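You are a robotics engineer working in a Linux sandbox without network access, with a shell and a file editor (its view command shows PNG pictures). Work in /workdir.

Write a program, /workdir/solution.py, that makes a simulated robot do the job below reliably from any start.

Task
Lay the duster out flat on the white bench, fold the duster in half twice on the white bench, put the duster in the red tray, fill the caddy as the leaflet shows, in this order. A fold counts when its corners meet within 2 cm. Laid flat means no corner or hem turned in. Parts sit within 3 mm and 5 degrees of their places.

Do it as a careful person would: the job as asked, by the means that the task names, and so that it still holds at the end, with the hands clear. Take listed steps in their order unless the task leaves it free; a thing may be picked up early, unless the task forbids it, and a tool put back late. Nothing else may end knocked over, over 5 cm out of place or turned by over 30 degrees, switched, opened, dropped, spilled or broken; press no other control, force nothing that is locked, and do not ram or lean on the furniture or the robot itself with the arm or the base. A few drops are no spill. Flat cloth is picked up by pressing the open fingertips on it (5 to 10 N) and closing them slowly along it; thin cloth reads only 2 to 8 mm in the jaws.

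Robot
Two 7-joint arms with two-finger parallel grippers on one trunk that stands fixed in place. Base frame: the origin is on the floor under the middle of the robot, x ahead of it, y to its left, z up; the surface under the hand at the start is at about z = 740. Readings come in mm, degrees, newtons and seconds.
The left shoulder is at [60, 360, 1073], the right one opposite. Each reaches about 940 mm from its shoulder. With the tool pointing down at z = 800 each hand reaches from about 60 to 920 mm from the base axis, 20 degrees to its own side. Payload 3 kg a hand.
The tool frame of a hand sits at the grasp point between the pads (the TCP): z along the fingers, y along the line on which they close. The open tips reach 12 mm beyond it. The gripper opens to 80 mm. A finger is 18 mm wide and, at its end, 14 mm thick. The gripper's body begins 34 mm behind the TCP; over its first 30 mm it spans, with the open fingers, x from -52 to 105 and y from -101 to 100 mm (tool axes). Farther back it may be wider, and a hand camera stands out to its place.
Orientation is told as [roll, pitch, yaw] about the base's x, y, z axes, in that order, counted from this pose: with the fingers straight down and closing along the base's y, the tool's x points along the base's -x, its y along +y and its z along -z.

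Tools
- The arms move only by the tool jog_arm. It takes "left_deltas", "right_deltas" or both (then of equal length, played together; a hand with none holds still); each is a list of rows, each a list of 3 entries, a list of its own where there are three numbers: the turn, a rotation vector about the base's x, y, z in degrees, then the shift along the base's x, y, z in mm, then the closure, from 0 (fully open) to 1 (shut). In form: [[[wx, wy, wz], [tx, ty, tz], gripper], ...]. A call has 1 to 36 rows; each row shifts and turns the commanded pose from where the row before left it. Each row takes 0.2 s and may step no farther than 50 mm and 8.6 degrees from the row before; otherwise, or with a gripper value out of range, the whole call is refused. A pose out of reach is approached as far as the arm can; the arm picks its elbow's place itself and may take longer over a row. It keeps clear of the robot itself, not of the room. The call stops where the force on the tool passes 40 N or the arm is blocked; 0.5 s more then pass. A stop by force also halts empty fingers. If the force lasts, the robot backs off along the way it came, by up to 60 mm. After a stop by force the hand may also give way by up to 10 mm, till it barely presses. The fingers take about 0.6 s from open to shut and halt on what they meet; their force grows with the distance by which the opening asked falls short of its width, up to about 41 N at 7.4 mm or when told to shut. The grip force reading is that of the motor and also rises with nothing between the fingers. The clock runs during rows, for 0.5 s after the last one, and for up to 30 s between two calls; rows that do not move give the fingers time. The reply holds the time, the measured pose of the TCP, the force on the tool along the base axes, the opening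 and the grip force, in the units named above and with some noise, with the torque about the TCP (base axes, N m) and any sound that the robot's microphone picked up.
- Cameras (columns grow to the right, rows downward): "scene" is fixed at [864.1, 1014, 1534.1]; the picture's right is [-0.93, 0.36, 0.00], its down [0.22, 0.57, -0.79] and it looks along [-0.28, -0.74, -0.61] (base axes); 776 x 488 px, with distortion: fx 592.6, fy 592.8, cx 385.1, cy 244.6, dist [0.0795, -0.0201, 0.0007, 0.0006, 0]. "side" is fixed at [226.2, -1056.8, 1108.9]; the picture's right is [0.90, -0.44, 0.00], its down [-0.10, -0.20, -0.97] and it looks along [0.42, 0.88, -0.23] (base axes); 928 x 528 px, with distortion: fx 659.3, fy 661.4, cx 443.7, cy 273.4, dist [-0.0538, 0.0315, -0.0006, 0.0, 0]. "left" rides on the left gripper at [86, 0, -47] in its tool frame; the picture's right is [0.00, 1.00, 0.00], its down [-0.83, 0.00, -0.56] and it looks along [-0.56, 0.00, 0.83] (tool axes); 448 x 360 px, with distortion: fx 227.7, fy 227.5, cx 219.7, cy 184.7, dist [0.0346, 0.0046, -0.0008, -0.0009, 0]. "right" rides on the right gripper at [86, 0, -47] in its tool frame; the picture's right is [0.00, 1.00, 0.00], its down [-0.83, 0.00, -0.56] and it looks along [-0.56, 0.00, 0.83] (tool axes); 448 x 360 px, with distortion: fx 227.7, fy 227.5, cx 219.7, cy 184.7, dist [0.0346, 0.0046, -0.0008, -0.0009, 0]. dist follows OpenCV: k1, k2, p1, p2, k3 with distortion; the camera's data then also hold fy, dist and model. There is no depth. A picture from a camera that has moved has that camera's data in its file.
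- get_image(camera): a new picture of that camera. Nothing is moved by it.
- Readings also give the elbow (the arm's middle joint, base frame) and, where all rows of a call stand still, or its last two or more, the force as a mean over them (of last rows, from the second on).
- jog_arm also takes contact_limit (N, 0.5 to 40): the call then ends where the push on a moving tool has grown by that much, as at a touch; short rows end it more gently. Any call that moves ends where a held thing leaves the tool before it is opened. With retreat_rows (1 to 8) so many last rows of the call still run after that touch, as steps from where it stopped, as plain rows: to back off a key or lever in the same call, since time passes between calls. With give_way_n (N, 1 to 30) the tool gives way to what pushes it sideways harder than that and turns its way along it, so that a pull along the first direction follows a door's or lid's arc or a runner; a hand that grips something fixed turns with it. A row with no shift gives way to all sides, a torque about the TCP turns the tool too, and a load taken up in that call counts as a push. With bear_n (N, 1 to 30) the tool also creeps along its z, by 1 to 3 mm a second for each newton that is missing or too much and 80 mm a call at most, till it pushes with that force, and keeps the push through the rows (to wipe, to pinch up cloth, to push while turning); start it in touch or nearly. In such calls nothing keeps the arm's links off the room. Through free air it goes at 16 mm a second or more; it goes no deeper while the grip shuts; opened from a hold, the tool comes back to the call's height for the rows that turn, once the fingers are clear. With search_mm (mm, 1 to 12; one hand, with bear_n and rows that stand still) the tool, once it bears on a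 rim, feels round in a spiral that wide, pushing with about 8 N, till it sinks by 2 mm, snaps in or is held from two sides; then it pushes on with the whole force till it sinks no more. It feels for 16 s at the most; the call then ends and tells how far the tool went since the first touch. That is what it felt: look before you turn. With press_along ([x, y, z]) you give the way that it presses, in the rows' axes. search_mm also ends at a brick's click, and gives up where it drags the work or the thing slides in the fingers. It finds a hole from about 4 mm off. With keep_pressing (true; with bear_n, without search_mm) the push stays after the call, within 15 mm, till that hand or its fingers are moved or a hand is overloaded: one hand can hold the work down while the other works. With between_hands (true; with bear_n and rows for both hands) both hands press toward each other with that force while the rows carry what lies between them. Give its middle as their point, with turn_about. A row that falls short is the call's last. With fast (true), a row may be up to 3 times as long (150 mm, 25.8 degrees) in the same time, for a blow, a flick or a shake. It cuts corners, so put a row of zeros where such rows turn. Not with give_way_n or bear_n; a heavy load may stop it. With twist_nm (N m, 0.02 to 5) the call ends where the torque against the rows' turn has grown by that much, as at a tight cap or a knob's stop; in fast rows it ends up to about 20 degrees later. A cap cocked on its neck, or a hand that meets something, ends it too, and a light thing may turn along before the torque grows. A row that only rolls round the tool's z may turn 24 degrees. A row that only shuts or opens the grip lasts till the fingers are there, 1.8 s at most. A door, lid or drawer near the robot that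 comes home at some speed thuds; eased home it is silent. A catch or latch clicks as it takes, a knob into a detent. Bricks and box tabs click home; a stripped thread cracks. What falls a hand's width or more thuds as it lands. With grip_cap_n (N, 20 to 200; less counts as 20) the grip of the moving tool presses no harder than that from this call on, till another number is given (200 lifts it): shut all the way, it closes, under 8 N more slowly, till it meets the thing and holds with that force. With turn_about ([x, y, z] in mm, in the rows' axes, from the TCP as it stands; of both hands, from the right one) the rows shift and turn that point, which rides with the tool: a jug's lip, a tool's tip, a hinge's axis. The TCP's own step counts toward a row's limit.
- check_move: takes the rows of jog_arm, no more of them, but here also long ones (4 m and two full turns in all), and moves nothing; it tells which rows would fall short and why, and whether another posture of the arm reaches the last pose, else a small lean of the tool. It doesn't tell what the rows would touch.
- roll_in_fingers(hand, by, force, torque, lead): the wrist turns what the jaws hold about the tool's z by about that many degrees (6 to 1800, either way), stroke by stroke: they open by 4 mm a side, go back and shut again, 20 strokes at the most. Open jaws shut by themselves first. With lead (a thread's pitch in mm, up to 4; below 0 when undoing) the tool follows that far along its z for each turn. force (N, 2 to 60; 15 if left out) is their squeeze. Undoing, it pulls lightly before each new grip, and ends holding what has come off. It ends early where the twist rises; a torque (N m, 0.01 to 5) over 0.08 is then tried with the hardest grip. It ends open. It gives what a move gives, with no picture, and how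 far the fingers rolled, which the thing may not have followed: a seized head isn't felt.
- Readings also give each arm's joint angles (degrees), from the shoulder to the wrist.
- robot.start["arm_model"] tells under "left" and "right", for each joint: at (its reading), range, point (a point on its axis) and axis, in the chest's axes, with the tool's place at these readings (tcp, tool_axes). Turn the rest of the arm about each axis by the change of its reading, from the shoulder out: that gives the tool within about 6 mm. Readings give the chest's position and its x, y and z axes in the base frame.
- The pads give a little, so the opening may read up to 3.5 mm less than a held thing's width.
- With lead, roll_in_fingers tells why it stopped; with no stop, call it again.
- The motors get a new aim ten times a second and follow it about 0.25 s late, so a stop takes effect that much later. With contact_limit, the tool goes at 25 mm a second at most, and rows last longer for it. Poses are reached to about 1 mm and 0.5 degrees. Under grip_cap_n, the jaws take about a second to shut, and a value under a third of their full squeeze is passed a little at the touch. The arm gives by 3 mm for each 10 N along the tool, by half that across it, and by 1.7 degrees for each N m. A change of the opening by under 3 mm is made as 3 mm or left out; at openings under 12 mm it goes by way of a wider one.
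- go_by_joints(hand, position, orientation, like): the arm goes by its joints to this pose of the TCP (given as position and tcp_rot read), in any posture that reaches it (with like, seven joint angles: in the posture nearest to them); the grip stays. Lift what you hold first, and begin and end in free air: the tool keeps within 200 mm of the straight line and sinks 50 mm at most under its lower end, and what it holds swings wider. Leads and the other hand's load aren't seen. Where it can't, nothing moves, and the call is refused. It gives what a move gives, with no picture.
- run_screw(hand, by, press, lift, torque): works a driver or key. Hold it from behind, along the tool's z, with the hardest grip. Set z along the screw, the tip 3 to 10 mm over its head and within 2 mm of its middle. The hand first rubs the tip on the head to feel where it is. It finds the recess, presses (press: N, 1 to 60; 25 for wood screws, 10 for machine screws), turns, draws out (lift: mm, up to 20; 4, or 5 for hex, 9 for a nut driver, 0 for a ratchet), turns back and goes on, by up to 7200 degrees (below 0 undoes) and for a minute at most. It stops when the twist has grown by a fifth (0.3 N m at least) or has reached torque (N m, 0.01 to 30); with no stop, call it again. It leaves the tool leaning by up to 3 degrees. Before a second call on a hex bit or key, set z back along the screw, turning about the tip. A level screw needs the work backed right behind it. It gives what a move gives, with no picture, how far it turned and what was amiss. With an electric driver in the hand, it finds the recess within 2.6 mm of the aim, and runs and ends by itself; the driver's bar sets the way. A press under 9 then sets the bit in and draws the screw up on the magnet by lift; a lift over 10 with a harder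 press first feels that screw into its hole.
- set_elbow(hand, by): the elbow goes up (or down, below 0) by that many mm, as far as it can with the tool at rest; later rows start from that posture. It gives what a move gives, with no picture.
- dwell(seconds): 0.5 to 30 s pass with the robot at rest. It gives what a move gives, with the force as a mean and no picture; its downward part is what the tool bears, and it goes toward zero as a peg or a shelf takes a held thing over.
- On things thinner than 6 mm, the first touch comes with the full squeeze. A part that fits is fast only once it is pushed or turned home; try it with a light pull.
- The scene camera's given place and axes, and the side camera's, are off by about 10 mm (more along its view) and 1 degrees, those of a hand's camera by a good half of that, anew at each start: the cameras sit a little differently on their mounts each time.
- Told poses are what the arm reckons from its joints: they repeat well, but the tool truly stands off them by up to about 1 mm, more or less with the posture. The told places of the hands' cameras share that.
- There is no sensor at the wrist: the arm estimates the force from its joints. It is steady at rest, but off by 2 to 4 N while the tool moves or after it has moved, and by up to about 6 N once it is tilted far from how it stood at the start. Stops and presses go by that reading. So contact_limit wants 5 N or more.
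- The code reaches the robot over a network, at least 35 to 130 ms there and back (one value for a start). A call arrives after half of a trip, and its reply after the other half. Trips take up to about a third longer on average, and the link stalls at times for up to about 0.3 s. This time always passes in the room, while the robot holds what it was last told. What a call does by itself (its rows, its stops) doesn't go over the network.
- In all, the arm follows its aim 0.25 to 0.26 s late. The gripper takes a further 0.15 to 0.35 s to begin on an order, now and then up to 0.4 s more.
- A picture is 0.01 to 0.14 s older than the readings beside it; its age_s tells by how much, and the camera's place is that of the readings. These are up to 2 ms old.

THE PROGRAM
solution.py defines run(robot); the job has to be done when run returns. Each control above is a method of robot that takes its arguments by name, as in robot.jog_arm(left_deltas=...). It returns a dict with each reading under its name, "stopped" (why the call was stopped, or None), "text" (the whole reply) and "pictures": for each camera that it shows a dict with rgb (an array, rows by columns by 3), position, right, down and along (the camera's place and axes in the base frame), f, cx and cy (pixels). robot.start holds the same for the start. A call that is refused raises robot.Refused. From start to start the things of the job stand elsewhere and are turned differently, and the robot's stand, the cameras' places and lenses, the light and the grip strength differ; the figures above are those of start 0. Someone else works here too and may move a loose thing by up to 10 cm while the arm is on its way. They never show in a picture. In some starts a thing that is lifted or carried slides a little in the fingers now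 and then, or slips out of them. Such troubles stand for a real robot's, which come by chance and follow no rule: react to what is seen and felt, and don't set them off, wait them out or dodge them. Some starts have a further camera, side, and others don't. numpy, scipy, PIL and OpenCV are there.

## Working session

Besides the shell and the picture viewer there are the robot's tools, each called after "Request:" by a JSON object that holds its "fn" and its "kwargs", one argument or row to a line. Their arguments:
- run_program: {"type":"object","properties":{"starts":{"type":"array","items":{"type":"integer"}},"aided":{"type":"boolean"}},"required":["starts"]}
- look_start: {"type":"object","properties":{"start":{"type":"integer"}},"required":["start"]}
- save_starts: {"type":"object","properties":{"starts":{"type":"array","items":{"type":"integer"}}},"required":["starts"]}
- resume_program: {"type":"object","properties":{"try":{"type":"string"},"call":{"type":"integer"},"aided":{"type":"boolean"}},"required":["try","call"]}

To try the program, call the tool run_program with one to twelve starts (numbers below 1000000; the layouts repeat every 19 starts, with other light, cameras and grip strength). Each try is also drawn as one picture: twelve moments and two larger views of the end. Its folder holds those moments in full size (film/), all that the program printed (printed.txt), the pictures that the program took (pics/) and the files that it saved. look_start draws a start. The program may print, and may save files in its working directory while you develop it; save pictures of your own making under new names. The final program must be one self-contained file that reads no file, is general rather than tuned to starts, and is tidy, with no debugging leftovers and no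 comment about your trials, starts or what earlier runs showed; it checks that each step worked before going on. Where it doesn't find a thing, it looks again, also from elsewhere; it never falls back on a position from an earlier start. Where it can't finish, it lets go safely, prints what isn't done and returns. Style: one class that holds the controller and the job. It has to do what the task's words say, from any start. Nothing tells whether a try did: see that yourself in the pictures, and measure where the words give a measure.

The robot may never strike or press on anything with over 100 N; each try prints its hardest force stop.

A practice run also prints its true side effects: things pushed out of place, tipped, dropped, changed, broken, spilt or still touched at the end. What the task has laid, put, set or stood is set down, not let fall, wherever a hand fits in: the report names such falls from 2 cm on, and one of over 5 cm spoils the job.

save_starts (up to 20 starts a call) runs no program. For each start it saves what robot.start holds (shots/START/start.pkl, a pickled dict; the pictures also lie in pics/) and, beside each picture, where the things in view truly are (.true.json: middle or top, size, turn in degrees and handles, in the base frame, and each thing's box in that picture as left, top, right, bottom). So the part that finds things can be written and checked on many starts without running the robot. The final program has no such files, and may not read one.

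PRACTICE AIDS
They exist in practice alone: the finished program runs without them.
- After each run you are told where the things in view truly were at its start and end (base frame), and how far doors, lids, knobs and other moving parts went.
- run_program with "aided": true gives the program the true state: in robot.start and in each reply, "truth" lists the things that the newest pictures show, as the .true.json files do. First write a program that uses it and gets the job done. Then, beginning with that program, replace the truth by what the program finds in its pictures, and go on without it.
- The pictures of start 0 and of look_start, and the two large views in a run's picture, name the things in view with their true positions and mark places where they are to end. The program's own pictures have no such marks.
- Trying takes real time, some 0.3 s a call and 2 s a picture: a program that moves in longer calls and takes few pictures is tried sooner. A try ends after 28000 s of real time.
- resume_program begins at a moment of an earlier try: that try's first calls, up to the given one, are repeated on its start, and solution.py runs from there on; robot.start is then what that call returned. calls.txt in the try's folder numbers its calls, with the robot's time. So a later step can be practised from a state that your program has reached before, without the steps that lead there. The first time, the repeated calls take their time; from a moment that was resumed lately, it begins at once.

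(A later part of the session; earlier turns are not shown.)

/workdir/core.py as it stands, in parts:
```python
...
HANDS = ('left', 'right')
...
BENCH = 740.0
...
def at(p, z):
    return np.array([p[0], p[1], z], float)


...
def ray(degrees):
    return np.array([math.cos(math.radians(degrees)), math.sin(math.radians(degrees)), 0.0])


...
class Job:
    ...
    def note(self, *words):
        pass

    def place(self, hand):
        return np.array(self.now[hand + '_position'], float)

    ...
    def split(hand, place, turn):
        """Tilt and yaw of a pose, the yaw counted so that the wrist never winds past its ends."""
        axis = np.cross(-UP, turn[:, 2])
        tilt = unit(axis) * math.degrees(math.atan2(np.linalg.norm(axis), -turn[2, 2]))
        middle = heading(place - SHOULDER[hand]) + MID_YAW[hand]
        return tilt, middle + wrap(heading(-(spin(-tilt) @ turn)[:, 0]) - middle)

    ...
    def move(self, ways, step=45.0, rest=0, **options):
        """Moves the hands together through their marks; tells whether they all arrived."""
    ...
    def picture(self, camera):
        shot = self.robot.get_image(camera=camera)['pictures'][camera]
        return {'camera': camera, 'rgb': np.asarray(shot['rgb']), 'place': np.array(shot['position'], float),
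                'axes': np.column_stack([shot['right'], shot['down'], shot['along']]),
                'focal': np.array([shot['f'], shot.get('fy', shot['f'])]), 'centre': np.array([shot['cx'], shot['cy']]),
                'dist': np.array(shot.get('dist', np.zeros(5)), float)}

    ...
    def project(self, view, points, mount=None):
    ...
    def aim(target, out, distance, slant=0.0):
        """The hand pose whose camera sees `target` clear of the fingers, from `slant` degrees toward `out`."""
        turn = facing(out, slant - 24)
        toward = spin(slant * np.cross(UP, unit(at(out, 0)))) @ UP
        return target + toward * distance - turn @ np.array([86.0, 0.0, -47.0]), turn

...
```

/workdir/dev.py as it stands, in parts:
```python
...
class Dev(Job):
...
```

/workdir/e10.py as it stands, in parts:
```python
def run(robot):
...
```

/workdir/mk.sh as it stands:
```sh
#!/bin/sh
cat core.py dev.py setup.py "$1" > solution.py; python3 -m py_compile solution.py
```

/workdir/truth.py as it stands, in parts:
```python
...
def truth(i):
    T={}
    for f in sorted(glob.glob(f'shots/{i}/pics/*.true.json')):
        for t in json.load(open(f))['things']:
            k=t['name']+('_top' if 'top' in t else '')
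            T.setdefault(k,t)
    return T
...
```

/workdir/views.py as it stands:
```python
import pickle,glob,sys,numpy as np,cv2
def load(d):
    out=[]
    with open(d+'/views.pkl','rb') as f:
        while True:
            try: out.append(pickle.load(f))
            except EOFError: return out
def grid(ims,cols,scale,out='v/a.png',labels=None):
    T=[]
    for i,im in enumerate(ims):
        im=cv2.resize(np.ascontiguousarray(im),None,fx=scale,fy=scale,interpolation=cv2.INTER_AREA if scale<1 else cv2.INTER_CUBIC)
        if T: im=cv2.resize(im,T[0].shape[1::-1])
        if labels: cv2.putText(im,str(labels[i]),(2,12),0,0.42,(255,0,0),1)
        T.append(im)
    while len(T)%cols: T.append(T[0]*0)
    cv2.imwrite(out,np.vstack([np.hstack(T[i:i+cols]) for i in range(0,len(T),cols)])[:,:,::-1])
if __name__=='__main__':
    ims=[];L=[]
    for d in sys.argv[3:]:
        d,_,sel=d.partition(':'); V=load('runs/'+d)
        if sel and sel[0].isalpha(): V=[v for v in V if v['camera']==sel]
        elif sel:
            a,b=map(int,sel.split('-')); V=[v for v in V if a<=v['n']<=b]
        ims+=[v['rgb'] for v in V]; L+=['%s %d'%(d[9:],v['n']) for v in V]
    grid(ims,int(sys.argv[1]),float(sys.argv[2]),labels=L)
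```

View /workdir/v/a.png

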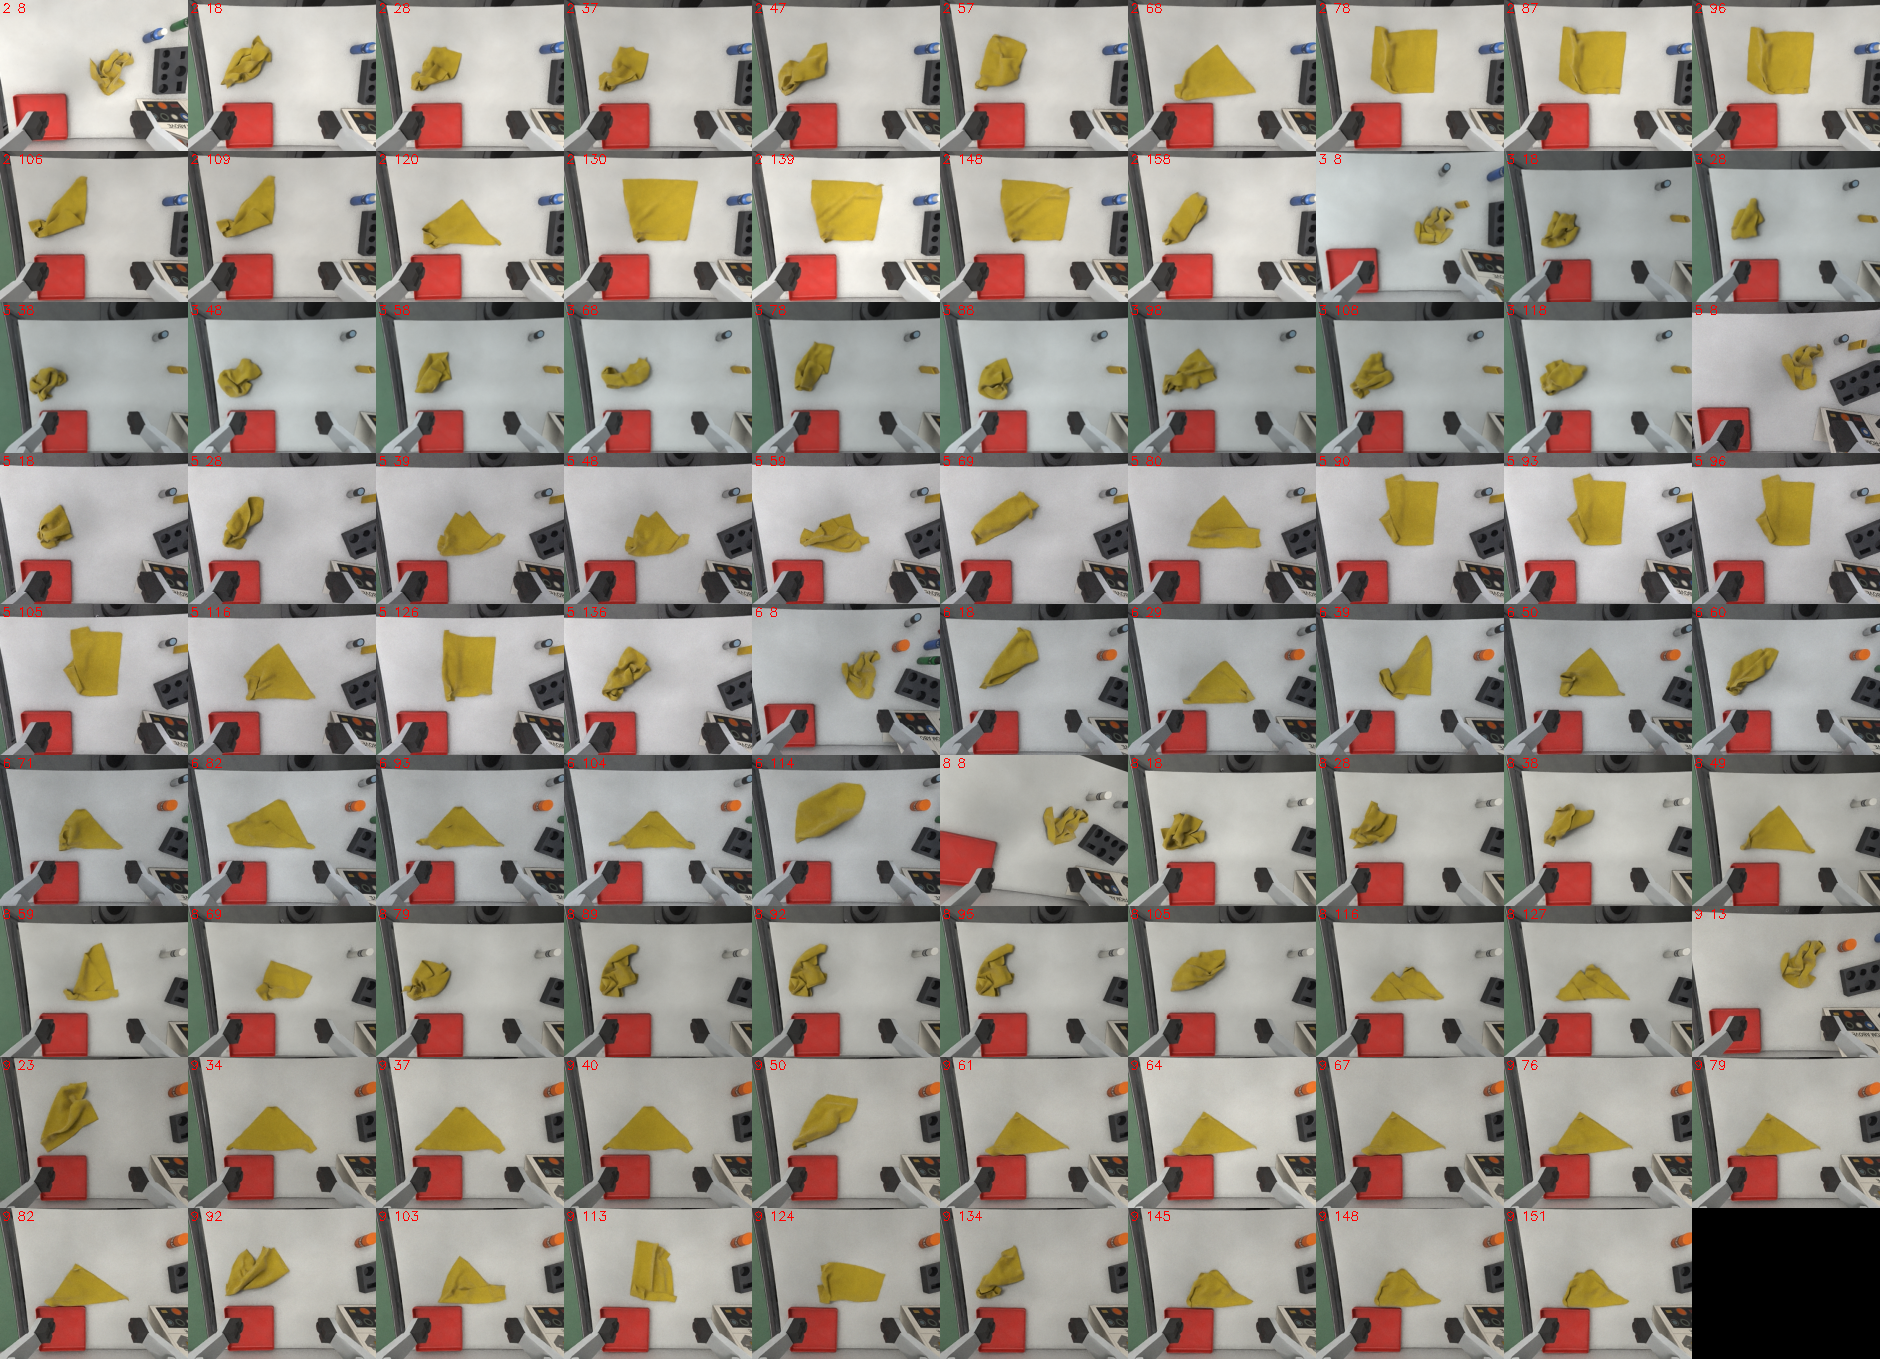

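```bash
cd /workdir; cat > top.py <<'E'
# top-down rectified views: python3 top.py cols px_per_mm run[:a-b] ...
import sys,numpy as np,cv2
from views import load,grid
exec(open('core.py').read())
J=Job.__new__(Job); J.mount={}
def rect(v,c=None,half=260,s=0.8,z=742):
    if c is None:
        c=np.array(v['truth']['duster']['centre'][:2])
    n=int(2*half*s); g=(np.arange(n)+.5)/s-half
    X=c[0]-g[:,None]+0*g[None]; Y=c[1]-g[None]+0*g[:,None]
    uv=J.project(v,np.stack([X,Y,X*0+z],-1)).astype(np.float32)
    im=cv2.remap(v['rgb'],uv[...,0],uv[...,1],cv2.INTER_CUBIC)
    return im,(lambda p:(int((c[1]-p[1]+half)*s),int((c[0]-p[0]+half)*s)))
if __name__=='__main__':
    ims=[];L=[]
    for d in sys.argv[3:]:
        d,_,sel=d.partition(':'); V=load('runs/'+d)
        if sel:
            if '-' in sel: a,b=map(int,sel.split('-')); V=[v for v in V if a<=v['n']<=b]
            else: V=[v for v in V if v['n'] in map(int,sel.split(','))]
        for v in V:
            if 'duster' not in v['truth']: continue
            im,f=rect(v,s=float(sys.argv[2]),half=230)
            for k,p in enumerate(v['truth']['duster']['own_corners']): cv2.circle(im,f(p),2,(255,0,0) if p[2]<746 else (0,0,255),-1)
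            ims.append(im); L.append('%s %d'%(d[9:],v['n']))
    grid(ims,int(sys.argv[1]),1.0,labels=L)
E
python3 top.py 5 0.75 012_start7:90-148 012_start0:39,49,103 012_start1:77,127,137 012_start2:78,130; grep -E 'DO|sheet|TRUE' runs/012_start7/log.txt | tail -22 | cut -c18-200
```

```text
DO T area 0.42 8.0 22.0 [[647.0, -183.0], [540.0, -437.0]]
TRUE look [[727, -127, 741], [456, -219, 743], [551, -535, 741], [600, -374, 753]] top 769.0 open 0.6
DO H area 0.59 8.0 22.0 [[460.0, -231.0], [543.0, -521.0]]
TRUE look [[368, -131, 741], [691, -141, 754], [698, -472, 745], [388, -441, 741]] top 757.0 open 0.95
sheet [[362.0, -439.0], [688.0, -471.0], [690.0, -149.0], [359.0, -135.0]] [327. 322. 331. 304.] stray 4.7 blunt 4.6
DO H area 0.93 8.0 8.0 [[682.0, -163.0], [681.0, -455.0]]
TRUE look [[365, -145, 742], [693, -153, 756], [703, -471, 750], [377, -440, 741]] top 757.0 open 0.92
sheet [[356.0, -149.0], [364.0, -455.0], [681.0, -476.0], [683.0, -156.0]] [305. 317. 320. 327.] stray 4.0 blunt 5.2
DO H area 0.91 8.0 22.0 [[676.0, -167.0], [675.0, -460.0]]
TRUE look [[362, -154, 743], [686, -153, 753], [691, -468, 741], [400, -484, 754]] top 769.0 open 0.89
sheet [[354.0, -157.0], [380.0, -487.0], [667.0, -467.0], [669.0, -150.0]] [330. 288. 317. 315.] stray 8.2 blunt 7.7
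DO H area 0.88 8.0 22.0 [[366.0, -169.0], [389.0, -474.0]]
TRUE look [[367, -156, 742], [685, -152, 752], [688, -467, 741], [397, -483, 754]] top 769.0 open 0.89
sheet [[356.0, -159.0], [379.0, -488.0], [660.0, -472.0], [669.0, -149.0]] [330. 281. 323. 313.] stray 6.9 blunt 8.3
DO H area 0.87 8.0 22.0 [[370.0, -172.0], [390.0, -474.0]]
TRUE look [[365, -163, 744], [684, -152, 752], [690, -469, 741], [399, -488, 758]] top 770.0 open 0.9
sheet [[355.0, -165.0], [383.0, -496.0], [663.0, -475.0], [668.0, -147.0]] [332. 281. 328. 313.] stray 10.5 blunt 10.0
DO H area 0.88 8.0 8.0 [[369.0, -179.0], [394.0, -480.0]]
TRUE look [[680, -150, 742], [351, -150, 743], [344, -480, 741], [679, -472, 741]] top 754.0 open 0.96
sheet [[657.0, -156.0], [339.0, -147.0], [330.0, -478.0], [665.0, -475.0]] [318. 331. 336. 319.] stray 6.4 blunt 9.2
DO H area 0.96 8.0 8.0 [[351.0, -160.0], [342.0, -465.0]]
TRUE look [[252, -80, 1], [156, -279, 16], [285, -419, 1], [427, -155, 1]] top 47.0 open 0.44
```

View /workdir/v/a.png

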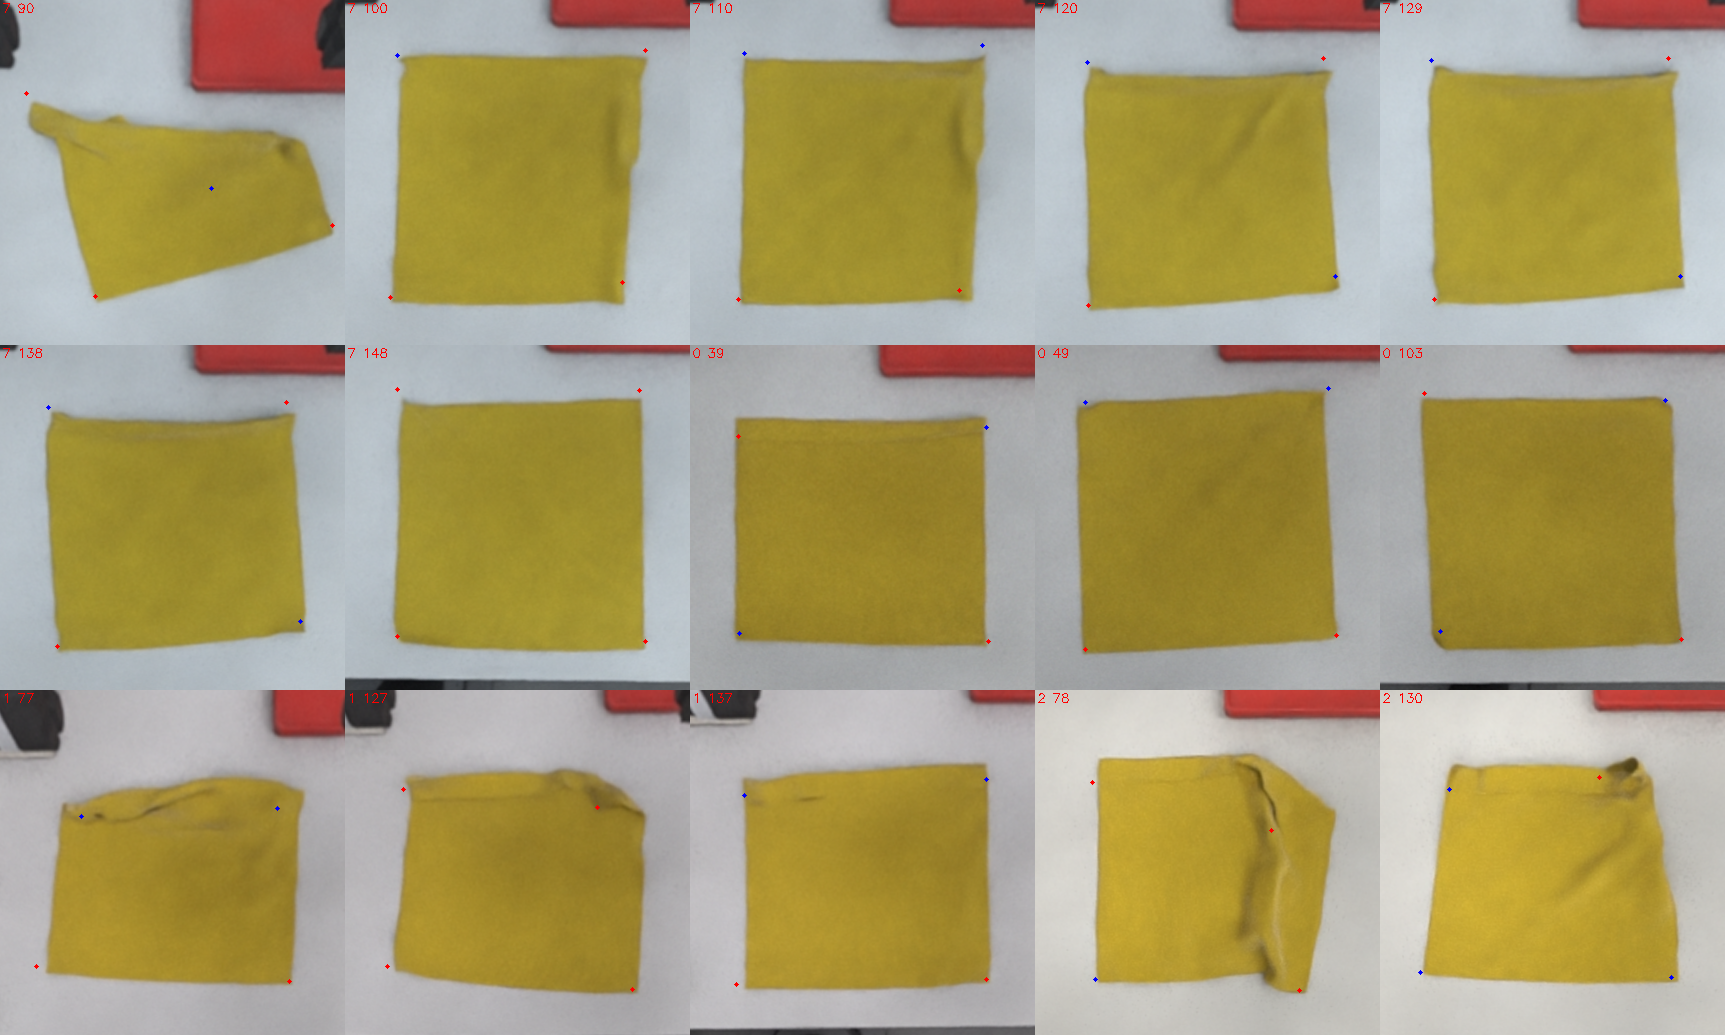

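```bash
cd /workdir
cat truth.py; ls shots/3 shots/3/pics; python3 - <<'E'
import cv2,numpy as np
from views import grid
ims=[cv2.imread(f'shots/{i}/pics/000_{c}.png')[:,:,::-1] for i in (3,9,14) for c in ('left','right')]
grid(ims,3,1.3)
E
sed -n 1,40p runs/012_start0/calls.txt | cut -c1-150
```

```text
import json,glob,pickle
def truth(i):
    T={}
    for f in sorted(glob.glob(f'shots/{i}/pics/*.true.json')):
        for t in json.load(open(f))['things']:
            k=t['name']+('_top' if 'top' in t else '')
            T.setdefault(k,t)
    return T
if __name__=='__main__':
  for i in range(19):
    T=truth(i); s=pickle.load(open(f'shots/{i}/start.pkl','rb'))
    print(i,'bench',T['white bench_top']['top'],T['white bench_top']['yaw'],'tray',T['red tray']['centre'][:2],T['red tray']['yaw'],'caddy',T['cleaning caddy']['centre'][:2],T['cleaning caddy']['yaw'],'leaf',T['leaflet']['centre'][:2],T['leaflet']['yaw'],'dust',T['duster']['centre'],T['duster']['lies_open'], 'chest',s['chest position'])
    print('     ',{k.split()[-1]:[int(x) for x in v['centre'][:2]] for k,v in T.items() if k.split()[-1] in 'bottle tube can loupe block pot brush'.split()}, s['left_position'],s['right_position'])
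shots/3:
pics
start.pkl

shots/3/pics:
000_left.json
000_left.png
000_left.true.json
000_right.json
000_right.png
000_right.true.json
000_scene.json
000_scene.png
000_scene.true.json
000_side.json
000_side.png
000_side.true.json
1 3.2 s jog_arm
2 5.4 s jog_arm
3 6.7 s jog_arm
4 9.9 s jog_arm
5 11.1 s jog_arm
6 12.0 s jog_arm
7 15.8 s jog_arm
8 15.8 s get_image
9 21.9 s jog_arm
10 23.2 s jog_arm
11 25.7 s jog_arm
12 26.5 s jog_arm
13 30.6 s jog_arm
14 34.8 s jog_arm
15 37.0 s jog_arm
16 37.9 s jog_arm
17 42.9 s jog_arm
18 43.0 s get_image
19 47.9 s jog_arm
20 49.3 s jog_arm
21 66.5 s jog_arm
22 67.4 s jog_arm
23 70.6 s jog_arm
24 72.5 s jog_arm
25 78.7 s jog_arm
26 80.4 s jog_arm
27 81.5 s jog_arm
28 85.7 s jog_arm
29 85.7 s get_image
30 89.3 s jog_arm
31 90.6 s jog_arm
32 92.6 s jog_arm
33 93.5 s jog_arm
34 96.5 s jog_arm
35 102.6 s jog_arm
36 104.3 s jog_arm
37 105.3 s jog_arm
38 109.3 s jog_arm
39 109.3 s get_image
40 113.5 s jog_arm
```

View /workdir/v/a.png

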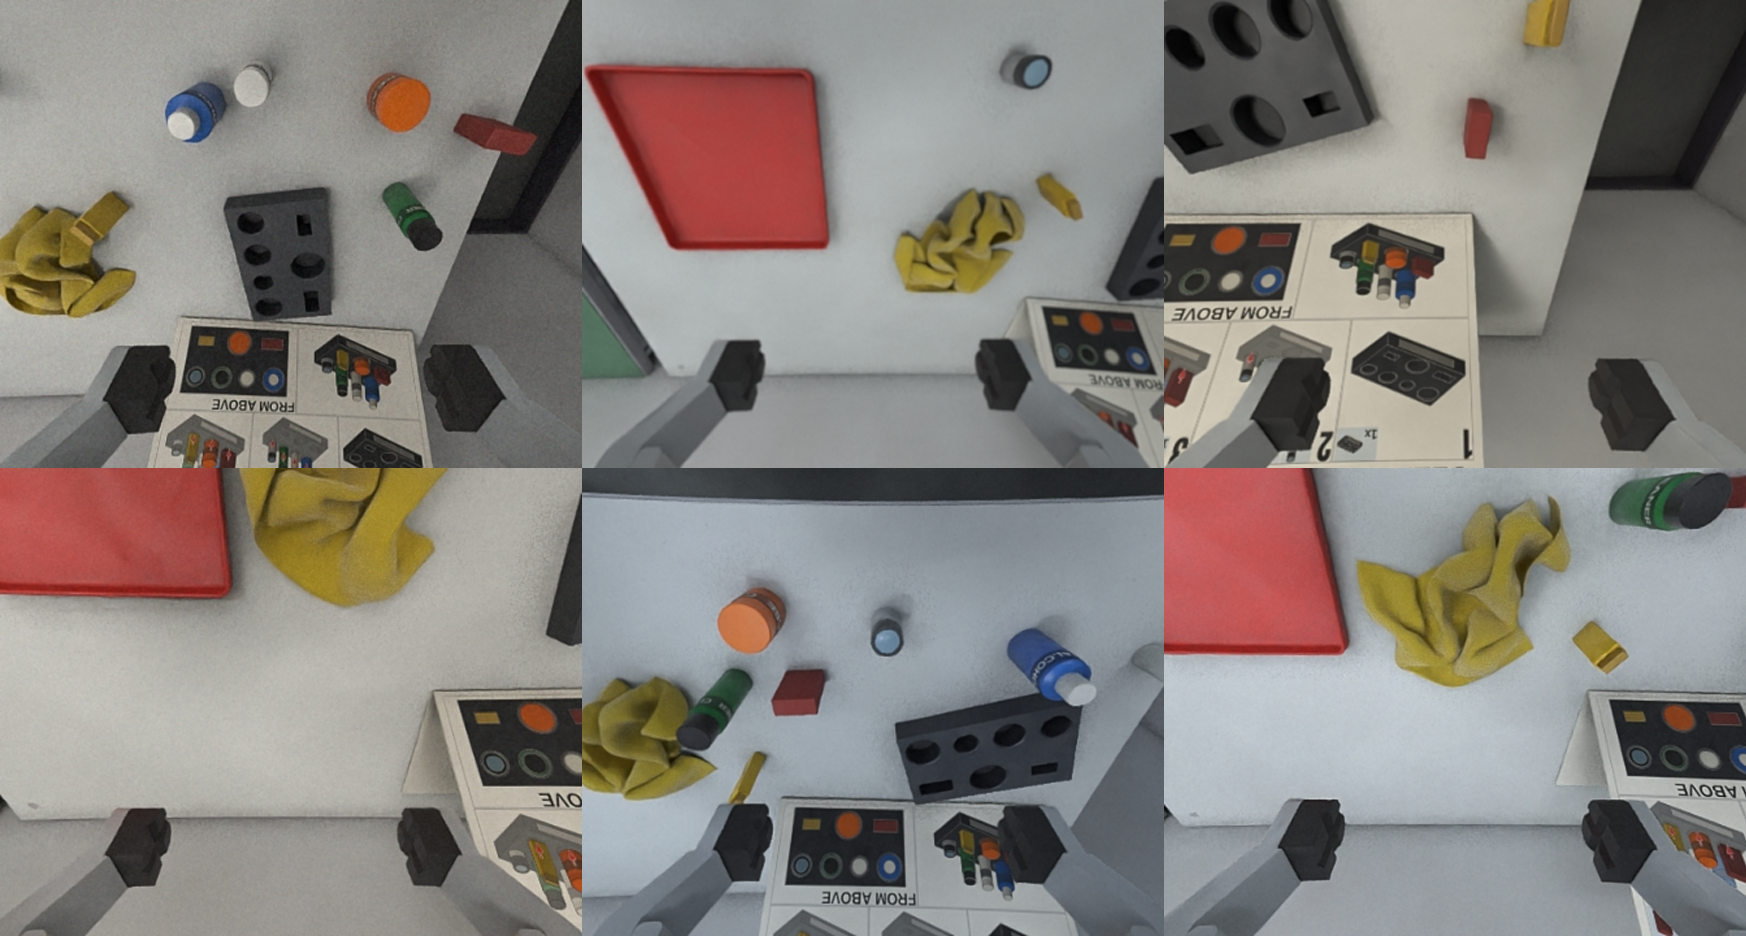

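```bash
cd /workdir; python3 - <<'E'
from truth import truth
T=truth(3)
for k,v in T.items(): print(k,{a:b for a,b in v.items() if a not in('name','box')})
E
python3 - <<'E'
import cv2
im=cv2.imread('/workdir/shots/14/pics/000_left.png')[230:360,130:330]
im2=cv2.imread('/workdir/shots/9/pics/000_left.png')
import numpy as np
a=cv2.resize(im2[150:360,0:260],None,fx=3.4,fy=3.4,interpolation=cv2.INTER_CUBIC)[::-1,::-1]
b=cv2.imread('/workdir/start0/pics/000_left.png'); b=cv2.resize(b,None,fx=a.shape[0]/b.shape[0],fy=a.shape[0]/b.shape[0])
cv2.imwrite('/workdir/v/a.png',np.hstack([a,b]))
E
```

```text
duster {'centre': [673.0, -46.0, 763.0], 'corners': [[590.0, 11.0, 751.0], [650.0, -136.0, 756.0], [759.0, -125.0, 761.0], [710.0, 48.0, 741.0]], 'top_z': 811.0, 'own_corners': [[586.0, -3.0, 756.0], [635.0, -62.0, 741.0], [648.0, -121.0, 763.0], [695.0, 54.0, 741.0]], 'lies_open': 0.24}
white bench_top {'top': [698.0, -50.0, 740.0], 'size': [1180.0, 680.0], 'yaw': -90.0}
red tray_top {'top': [548.0, -375.0, 744.0], 'size': [232.0, 232.0], 'yaw': -90.0}
cleaning caddy {'centre': [662.0, 286.0, 757.0], 'size': [210.0, 128.0, 34.0], 'yaw': -173.0, 'tilt': 0, 'foot_top_z': [740.0, 774.0]}
alcohol bottle {'centre': [450.0, 202.0, 792.0], 'size': [40.0, 40.0, 105.0], 'yaw': 91.0, 'tilt': 0, 'foot_top_z': [740.0, 845.0]}
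swab tube {'centre': [423.0, 260.0, 791.0], 'size': [27.0, 27.0, 102.0], 'yaw': -133.0, 'tilt': 0, 'foot_top_z': [740.0, 842.0]}
contact cleaner can {'centre': [561.0, 433.0, 794.0], 'size': [34.0, 34.0, 108.0], 'yaw': 146.0, 'tilt': 0, 'foot_top_z': [740.0, 848.0]}
inspection loupe {'centre': [428.0, -21.0, 769.0], 'size': [30.0, 30.0, 58.0], 'yaw': -109.0, 'tilt': 0, 'foot_top_z': [740.0, 798.0]}
abrasive block {'centre': [476.0, 505.0, 772.0], 'size': [44.0, 20.0, 65.0], 'yaw': 79.0, 'tilt': 0, 'foot_top_z': [740.0, 805.0]}
grease pot {'centre': [444.0, 399.0, 770.0], 'size': [45.0, 45.0, 60.0], 'yaw': 61.0, 'tilt': 0, 'foot_top_z': [740.0, 800.0]}
terminal brush {'centre': [573.0, 63.0, 781.0], 'size': [30.0, 16.0, 82.0], 'yaw': -148.0, 'tilt': 0, 'foot_top_z': [740.0, 822.0]}
red tray {'centre': [548.0, -375.0, 752.0], 'size': [245.0, 245.0, 25.0], 'yaw': -90.0, 'tilt': 0, 'foot_top_z': [740.0, 765.0]}
```

View /workdir/v/a.png

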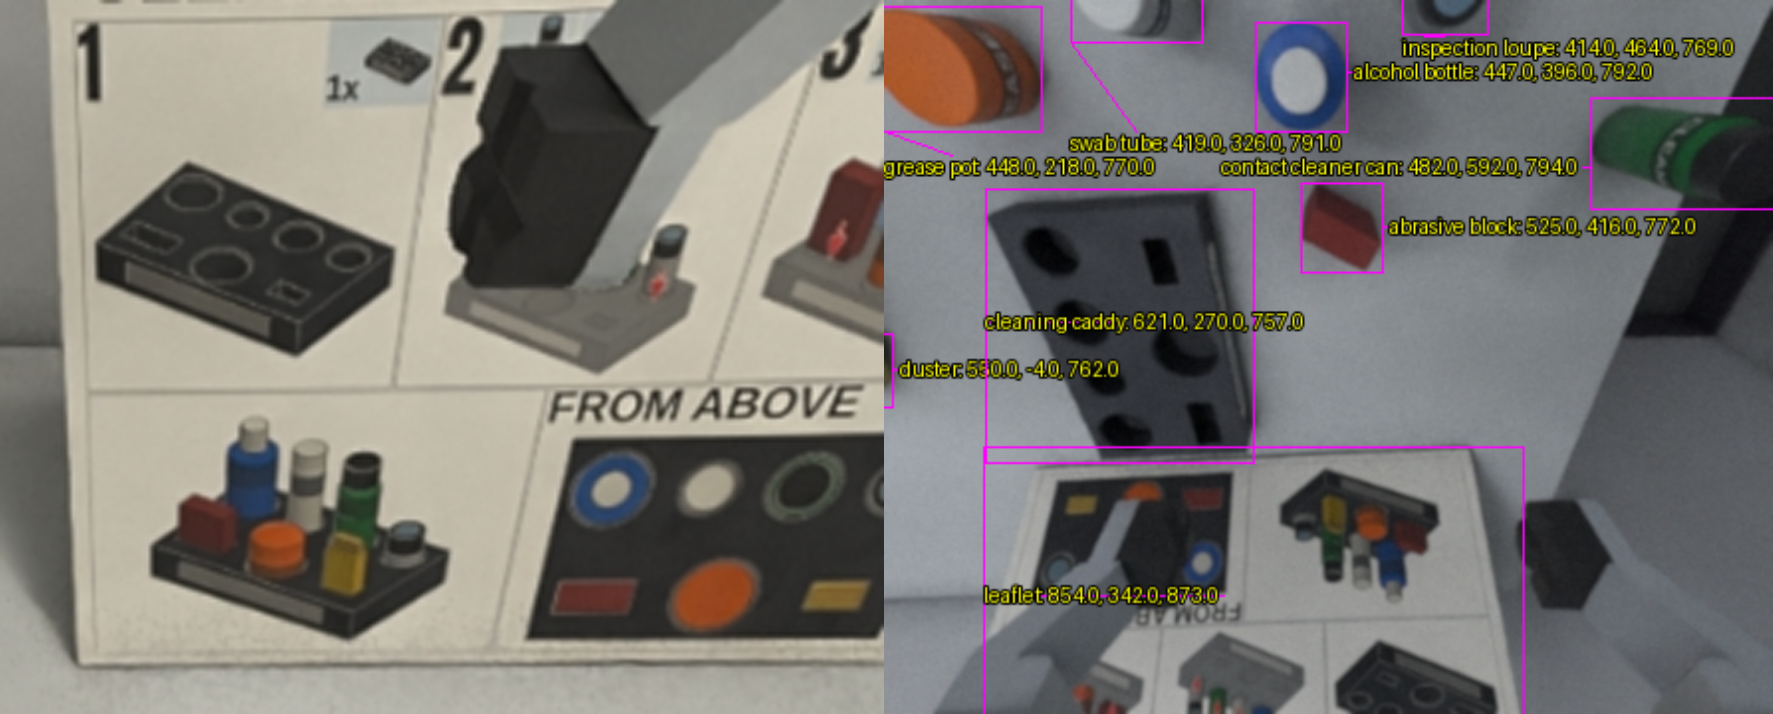

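```bash
cd /workdir; grep -H STOP runs/012_start*/log.txt | grep -v 'changed by as much' | cut -c10-200; tail -8 runs/012_start4/log.txt | cut -c1-200; grep -h STOP runs/01[01]_start*/log.txt | grep -v 'changed by as much' | cut -c1-200; ls runs/012_start4; tail -9 runs/012_start4/calls.txt
```

```text
start4/log.txt:[ 42 118.2| 407] STOP stopped in row 4 (left hand): the held thing left the tool; the commanded pose is now the measured o
start4/log.txt:[ 66 181.3| 668] STOP stopped in row 9 (left hand): the held thing left the tool; the commanded pose is now the measured o
start5/log.txt:[ 42 114.3| 407] STOP stopped in row 1 (left hand): the force on the tool passed its limit at 40 N (the readings are from 
start6/log.txt:[ 85 233.6| 885] STOP stopped in row 3 (left hand): the force on the tool passed its limit at 40 N (the readings are from 
start7/log.txt:[ 33  87.2| 264] STOP stopped in row 1 (left hand): the held thing left the tool; the commanded pose is now the measured o
start7/log.txt:[ 82 224.2| 754] STOP stopped in row 4 (right hand): the held thing left the tool; the commanded pose is now the measured 
start9/log.txt:[ 62 159.5| 461] STOP stopped in row 19 (right hand): the force on the tool passed its limit at 41 N (the readings are fro
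start9/log.txt:[ 65 168.4| 478] STOP stopped in row 18 (right hand): the force on the tool passed its limit at 40 N (the readings are fro
start9/log.txt:[ 77 190.9| 533] STOP stopped in row 18 (right hand): the force on the tool passed its limit at 43 N (the readings are fro
start9/log.txt:[ 80 200.0| 549] STOP stopped in row 19 (right hand): the force on the tool passed its limit at 40 N (the readings are fro
start9/log.txt:[146 393.1|1244] STOP stopped in row 18 (right hand): the force on the tool passed its limit at 40 N (the readings are fro
start9/log.txt:[149 402.6|1261] STOP stopped in row 18 (right hand): the force on the tool passed its limit at 40 N (the readings are fro
[ 50 137.6| 505] DO E area 0.42 0.0 8.0 [[675.0, -54.0], [508.0, -237.0]]
[ 54 145.7| 528] pinched {'left': 3.1, 'right': 2.5}
[ 60 163.4| 606] TRUE look [[674, -25, 756], [649, -330, 744], [391, -311, 742], [430, -101, 755]] top 770.0 open 0.62
[ 60 163.4| 606] DO H area 0.60 8.0 8.0 [[399.0, -301.0], [665.0, -321.0]]
[ 64 174.9| 636] pinched {'left': 2.5, 'right': 4.7}
[ 66 181.3| 668] STOP stopped in row 9 (left hand): the held thing left the tool; the commanded pose is now the measured o
[ 70 188.1| 687] TRUE look [[168, -498, 22], [263, -226, 6], [364, -171, 22], [145, -361, 27]] top 48.0 open 0.36
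[ 70 188.1| 687] lost
[ 11  23.6|  41] STOP stopped in row 6 (right hand): the force on the tool passed its limit at 40 N (the readings are from
[ 96 202.0| 959] STOP stopped in row 1 (right hand): the force on the tool passed its limit at 40 N (the readings are from
[ 63 142.2| 616] STOP stopped in row 4 (left hand): the force on the tool passed its limit at 40 N (the readings are from 
[ 79 170.4| 821] STOP stopped in row 16 (right hand): the held thing left the tool; the commanded pose is now the measured
[ 67 143.1| 633] STOP stopped in row 2 (right hand): the force on the tool passed its limit at 40 N (the readings are from
[ 25  52.0| 156] STOP stopped in row 20 (left hand): the force on the tool passed its limit at 40 N (the readings are from
[ 61 129.6| 591] STOP stopped in row 13 (right hand): the force on the tool passed its limit at 40 N (the readings are fro
[ 75 158.2| 788] STOP stopped in row 14 (right hand): the force on the tool passed its limit at 40 N (the readings are fro
[ 91 191.4|1020] STOP stopped in row 13 (right hand): the force on the tool passed its limit at 40 N (the readings are fro
[ 94 195.9|1056] STOP stopped in row 1 (right hand): the held thing left the tool; the commanded pose is now the measured 
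calls.txt
film
film.png
log.txt
pics
printed.txt
solution.py
views.pkl
62 171.4 s jog_arm
63 173.9 s jog_arm
64 174.9 s jog_arm
65 178.9 s jog_arm
66 181.3 s jog_arm
67 183.1 s jog_arm
68 184.1 s jog_arm
69 188.1 s jog_arm
70 188.2 s get_image
```

View /workdir/runs/012_start4/film.png

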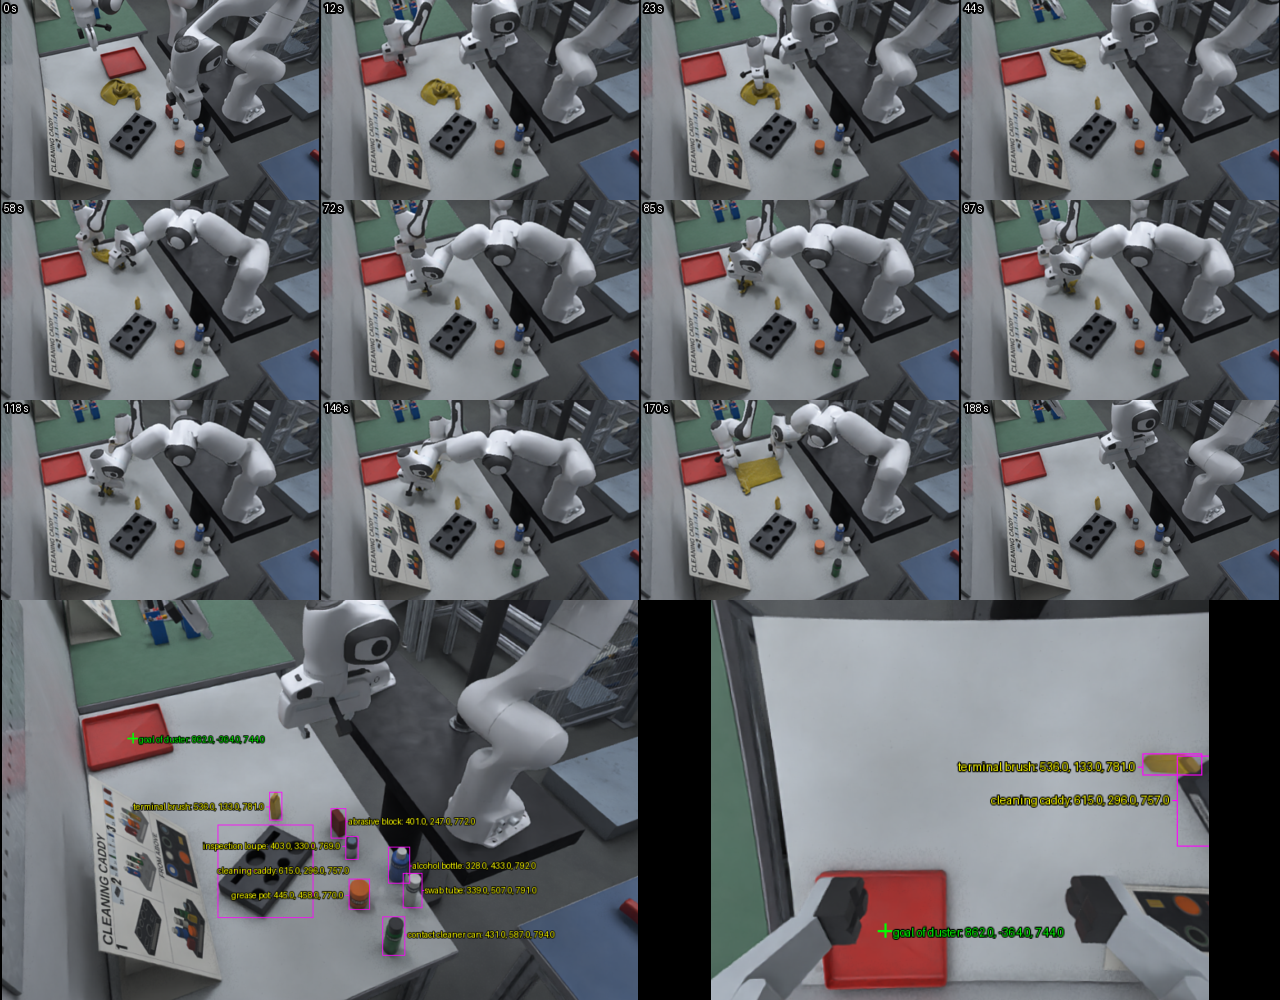

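```bash
cd /workdir; cat > e11.py <<'E'

def run(robot):
    j = Dev(robot); T = j.T
    tray = at(T['red tray']['centre'], BENCH); caddy = at(T['cleaning caddy']['centre'], BENCH + 30)
    j.move({h: (at(j.place(h), max(j.place(h)[2], 1100)),) for h in HANDS})
    R = [(at([540, -330], BENCH), 180, 500, 0), (tray, 180, 290, 0), (tray, 270, 330, 10), (tray + [0, 60, 0], 350, 400, 5), (tray + [60, -60, 0], 225, 420, 25), (tray, 130, 330, 0), (tray + [0, 100, 0], 180, 470, 0), (tray, 290, 330, 0)]
    L = [(at([520, 280], BENCH), 180, 500, 0), (at([470, 140], BENCH), 130, 400, 15), (at([470, 440], BENCH), 200, 400, 15), (caddy, 180, 290, 10), (caddy, 260, 310, 10), (caddy + [-80, 0, 0], 90, 360, 20), (caddy, 10, 340, 0), (at([480, 280], BENCH), 90, 470, 30)]
    for r, l in zip(R, L):
        ok = j.move({'right': j.aim(r[0], ray(r[1]), r[2], r[3]), 'left': j.aim(l[0], ray(l[1]), l[2], l[3])}, rest=1)
        j.note('view', r[1:], l[1:], ok)
        j.picture('right'); j.picture('left')
    txt = j.robot.check_move(left_deltas=[[[0, 0, 0], [0, -300, -200], 0], [[0, 0, 0], [0, -300, 0], 0]], right_deltas=[[[0, 0, 0], [0, 0, -100], 0]] * 2)
    j.note({k: v for k, v in txt.items() if k != 'pictures'})
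E
./mk.sh e11.py
```

```text
(no output)
```

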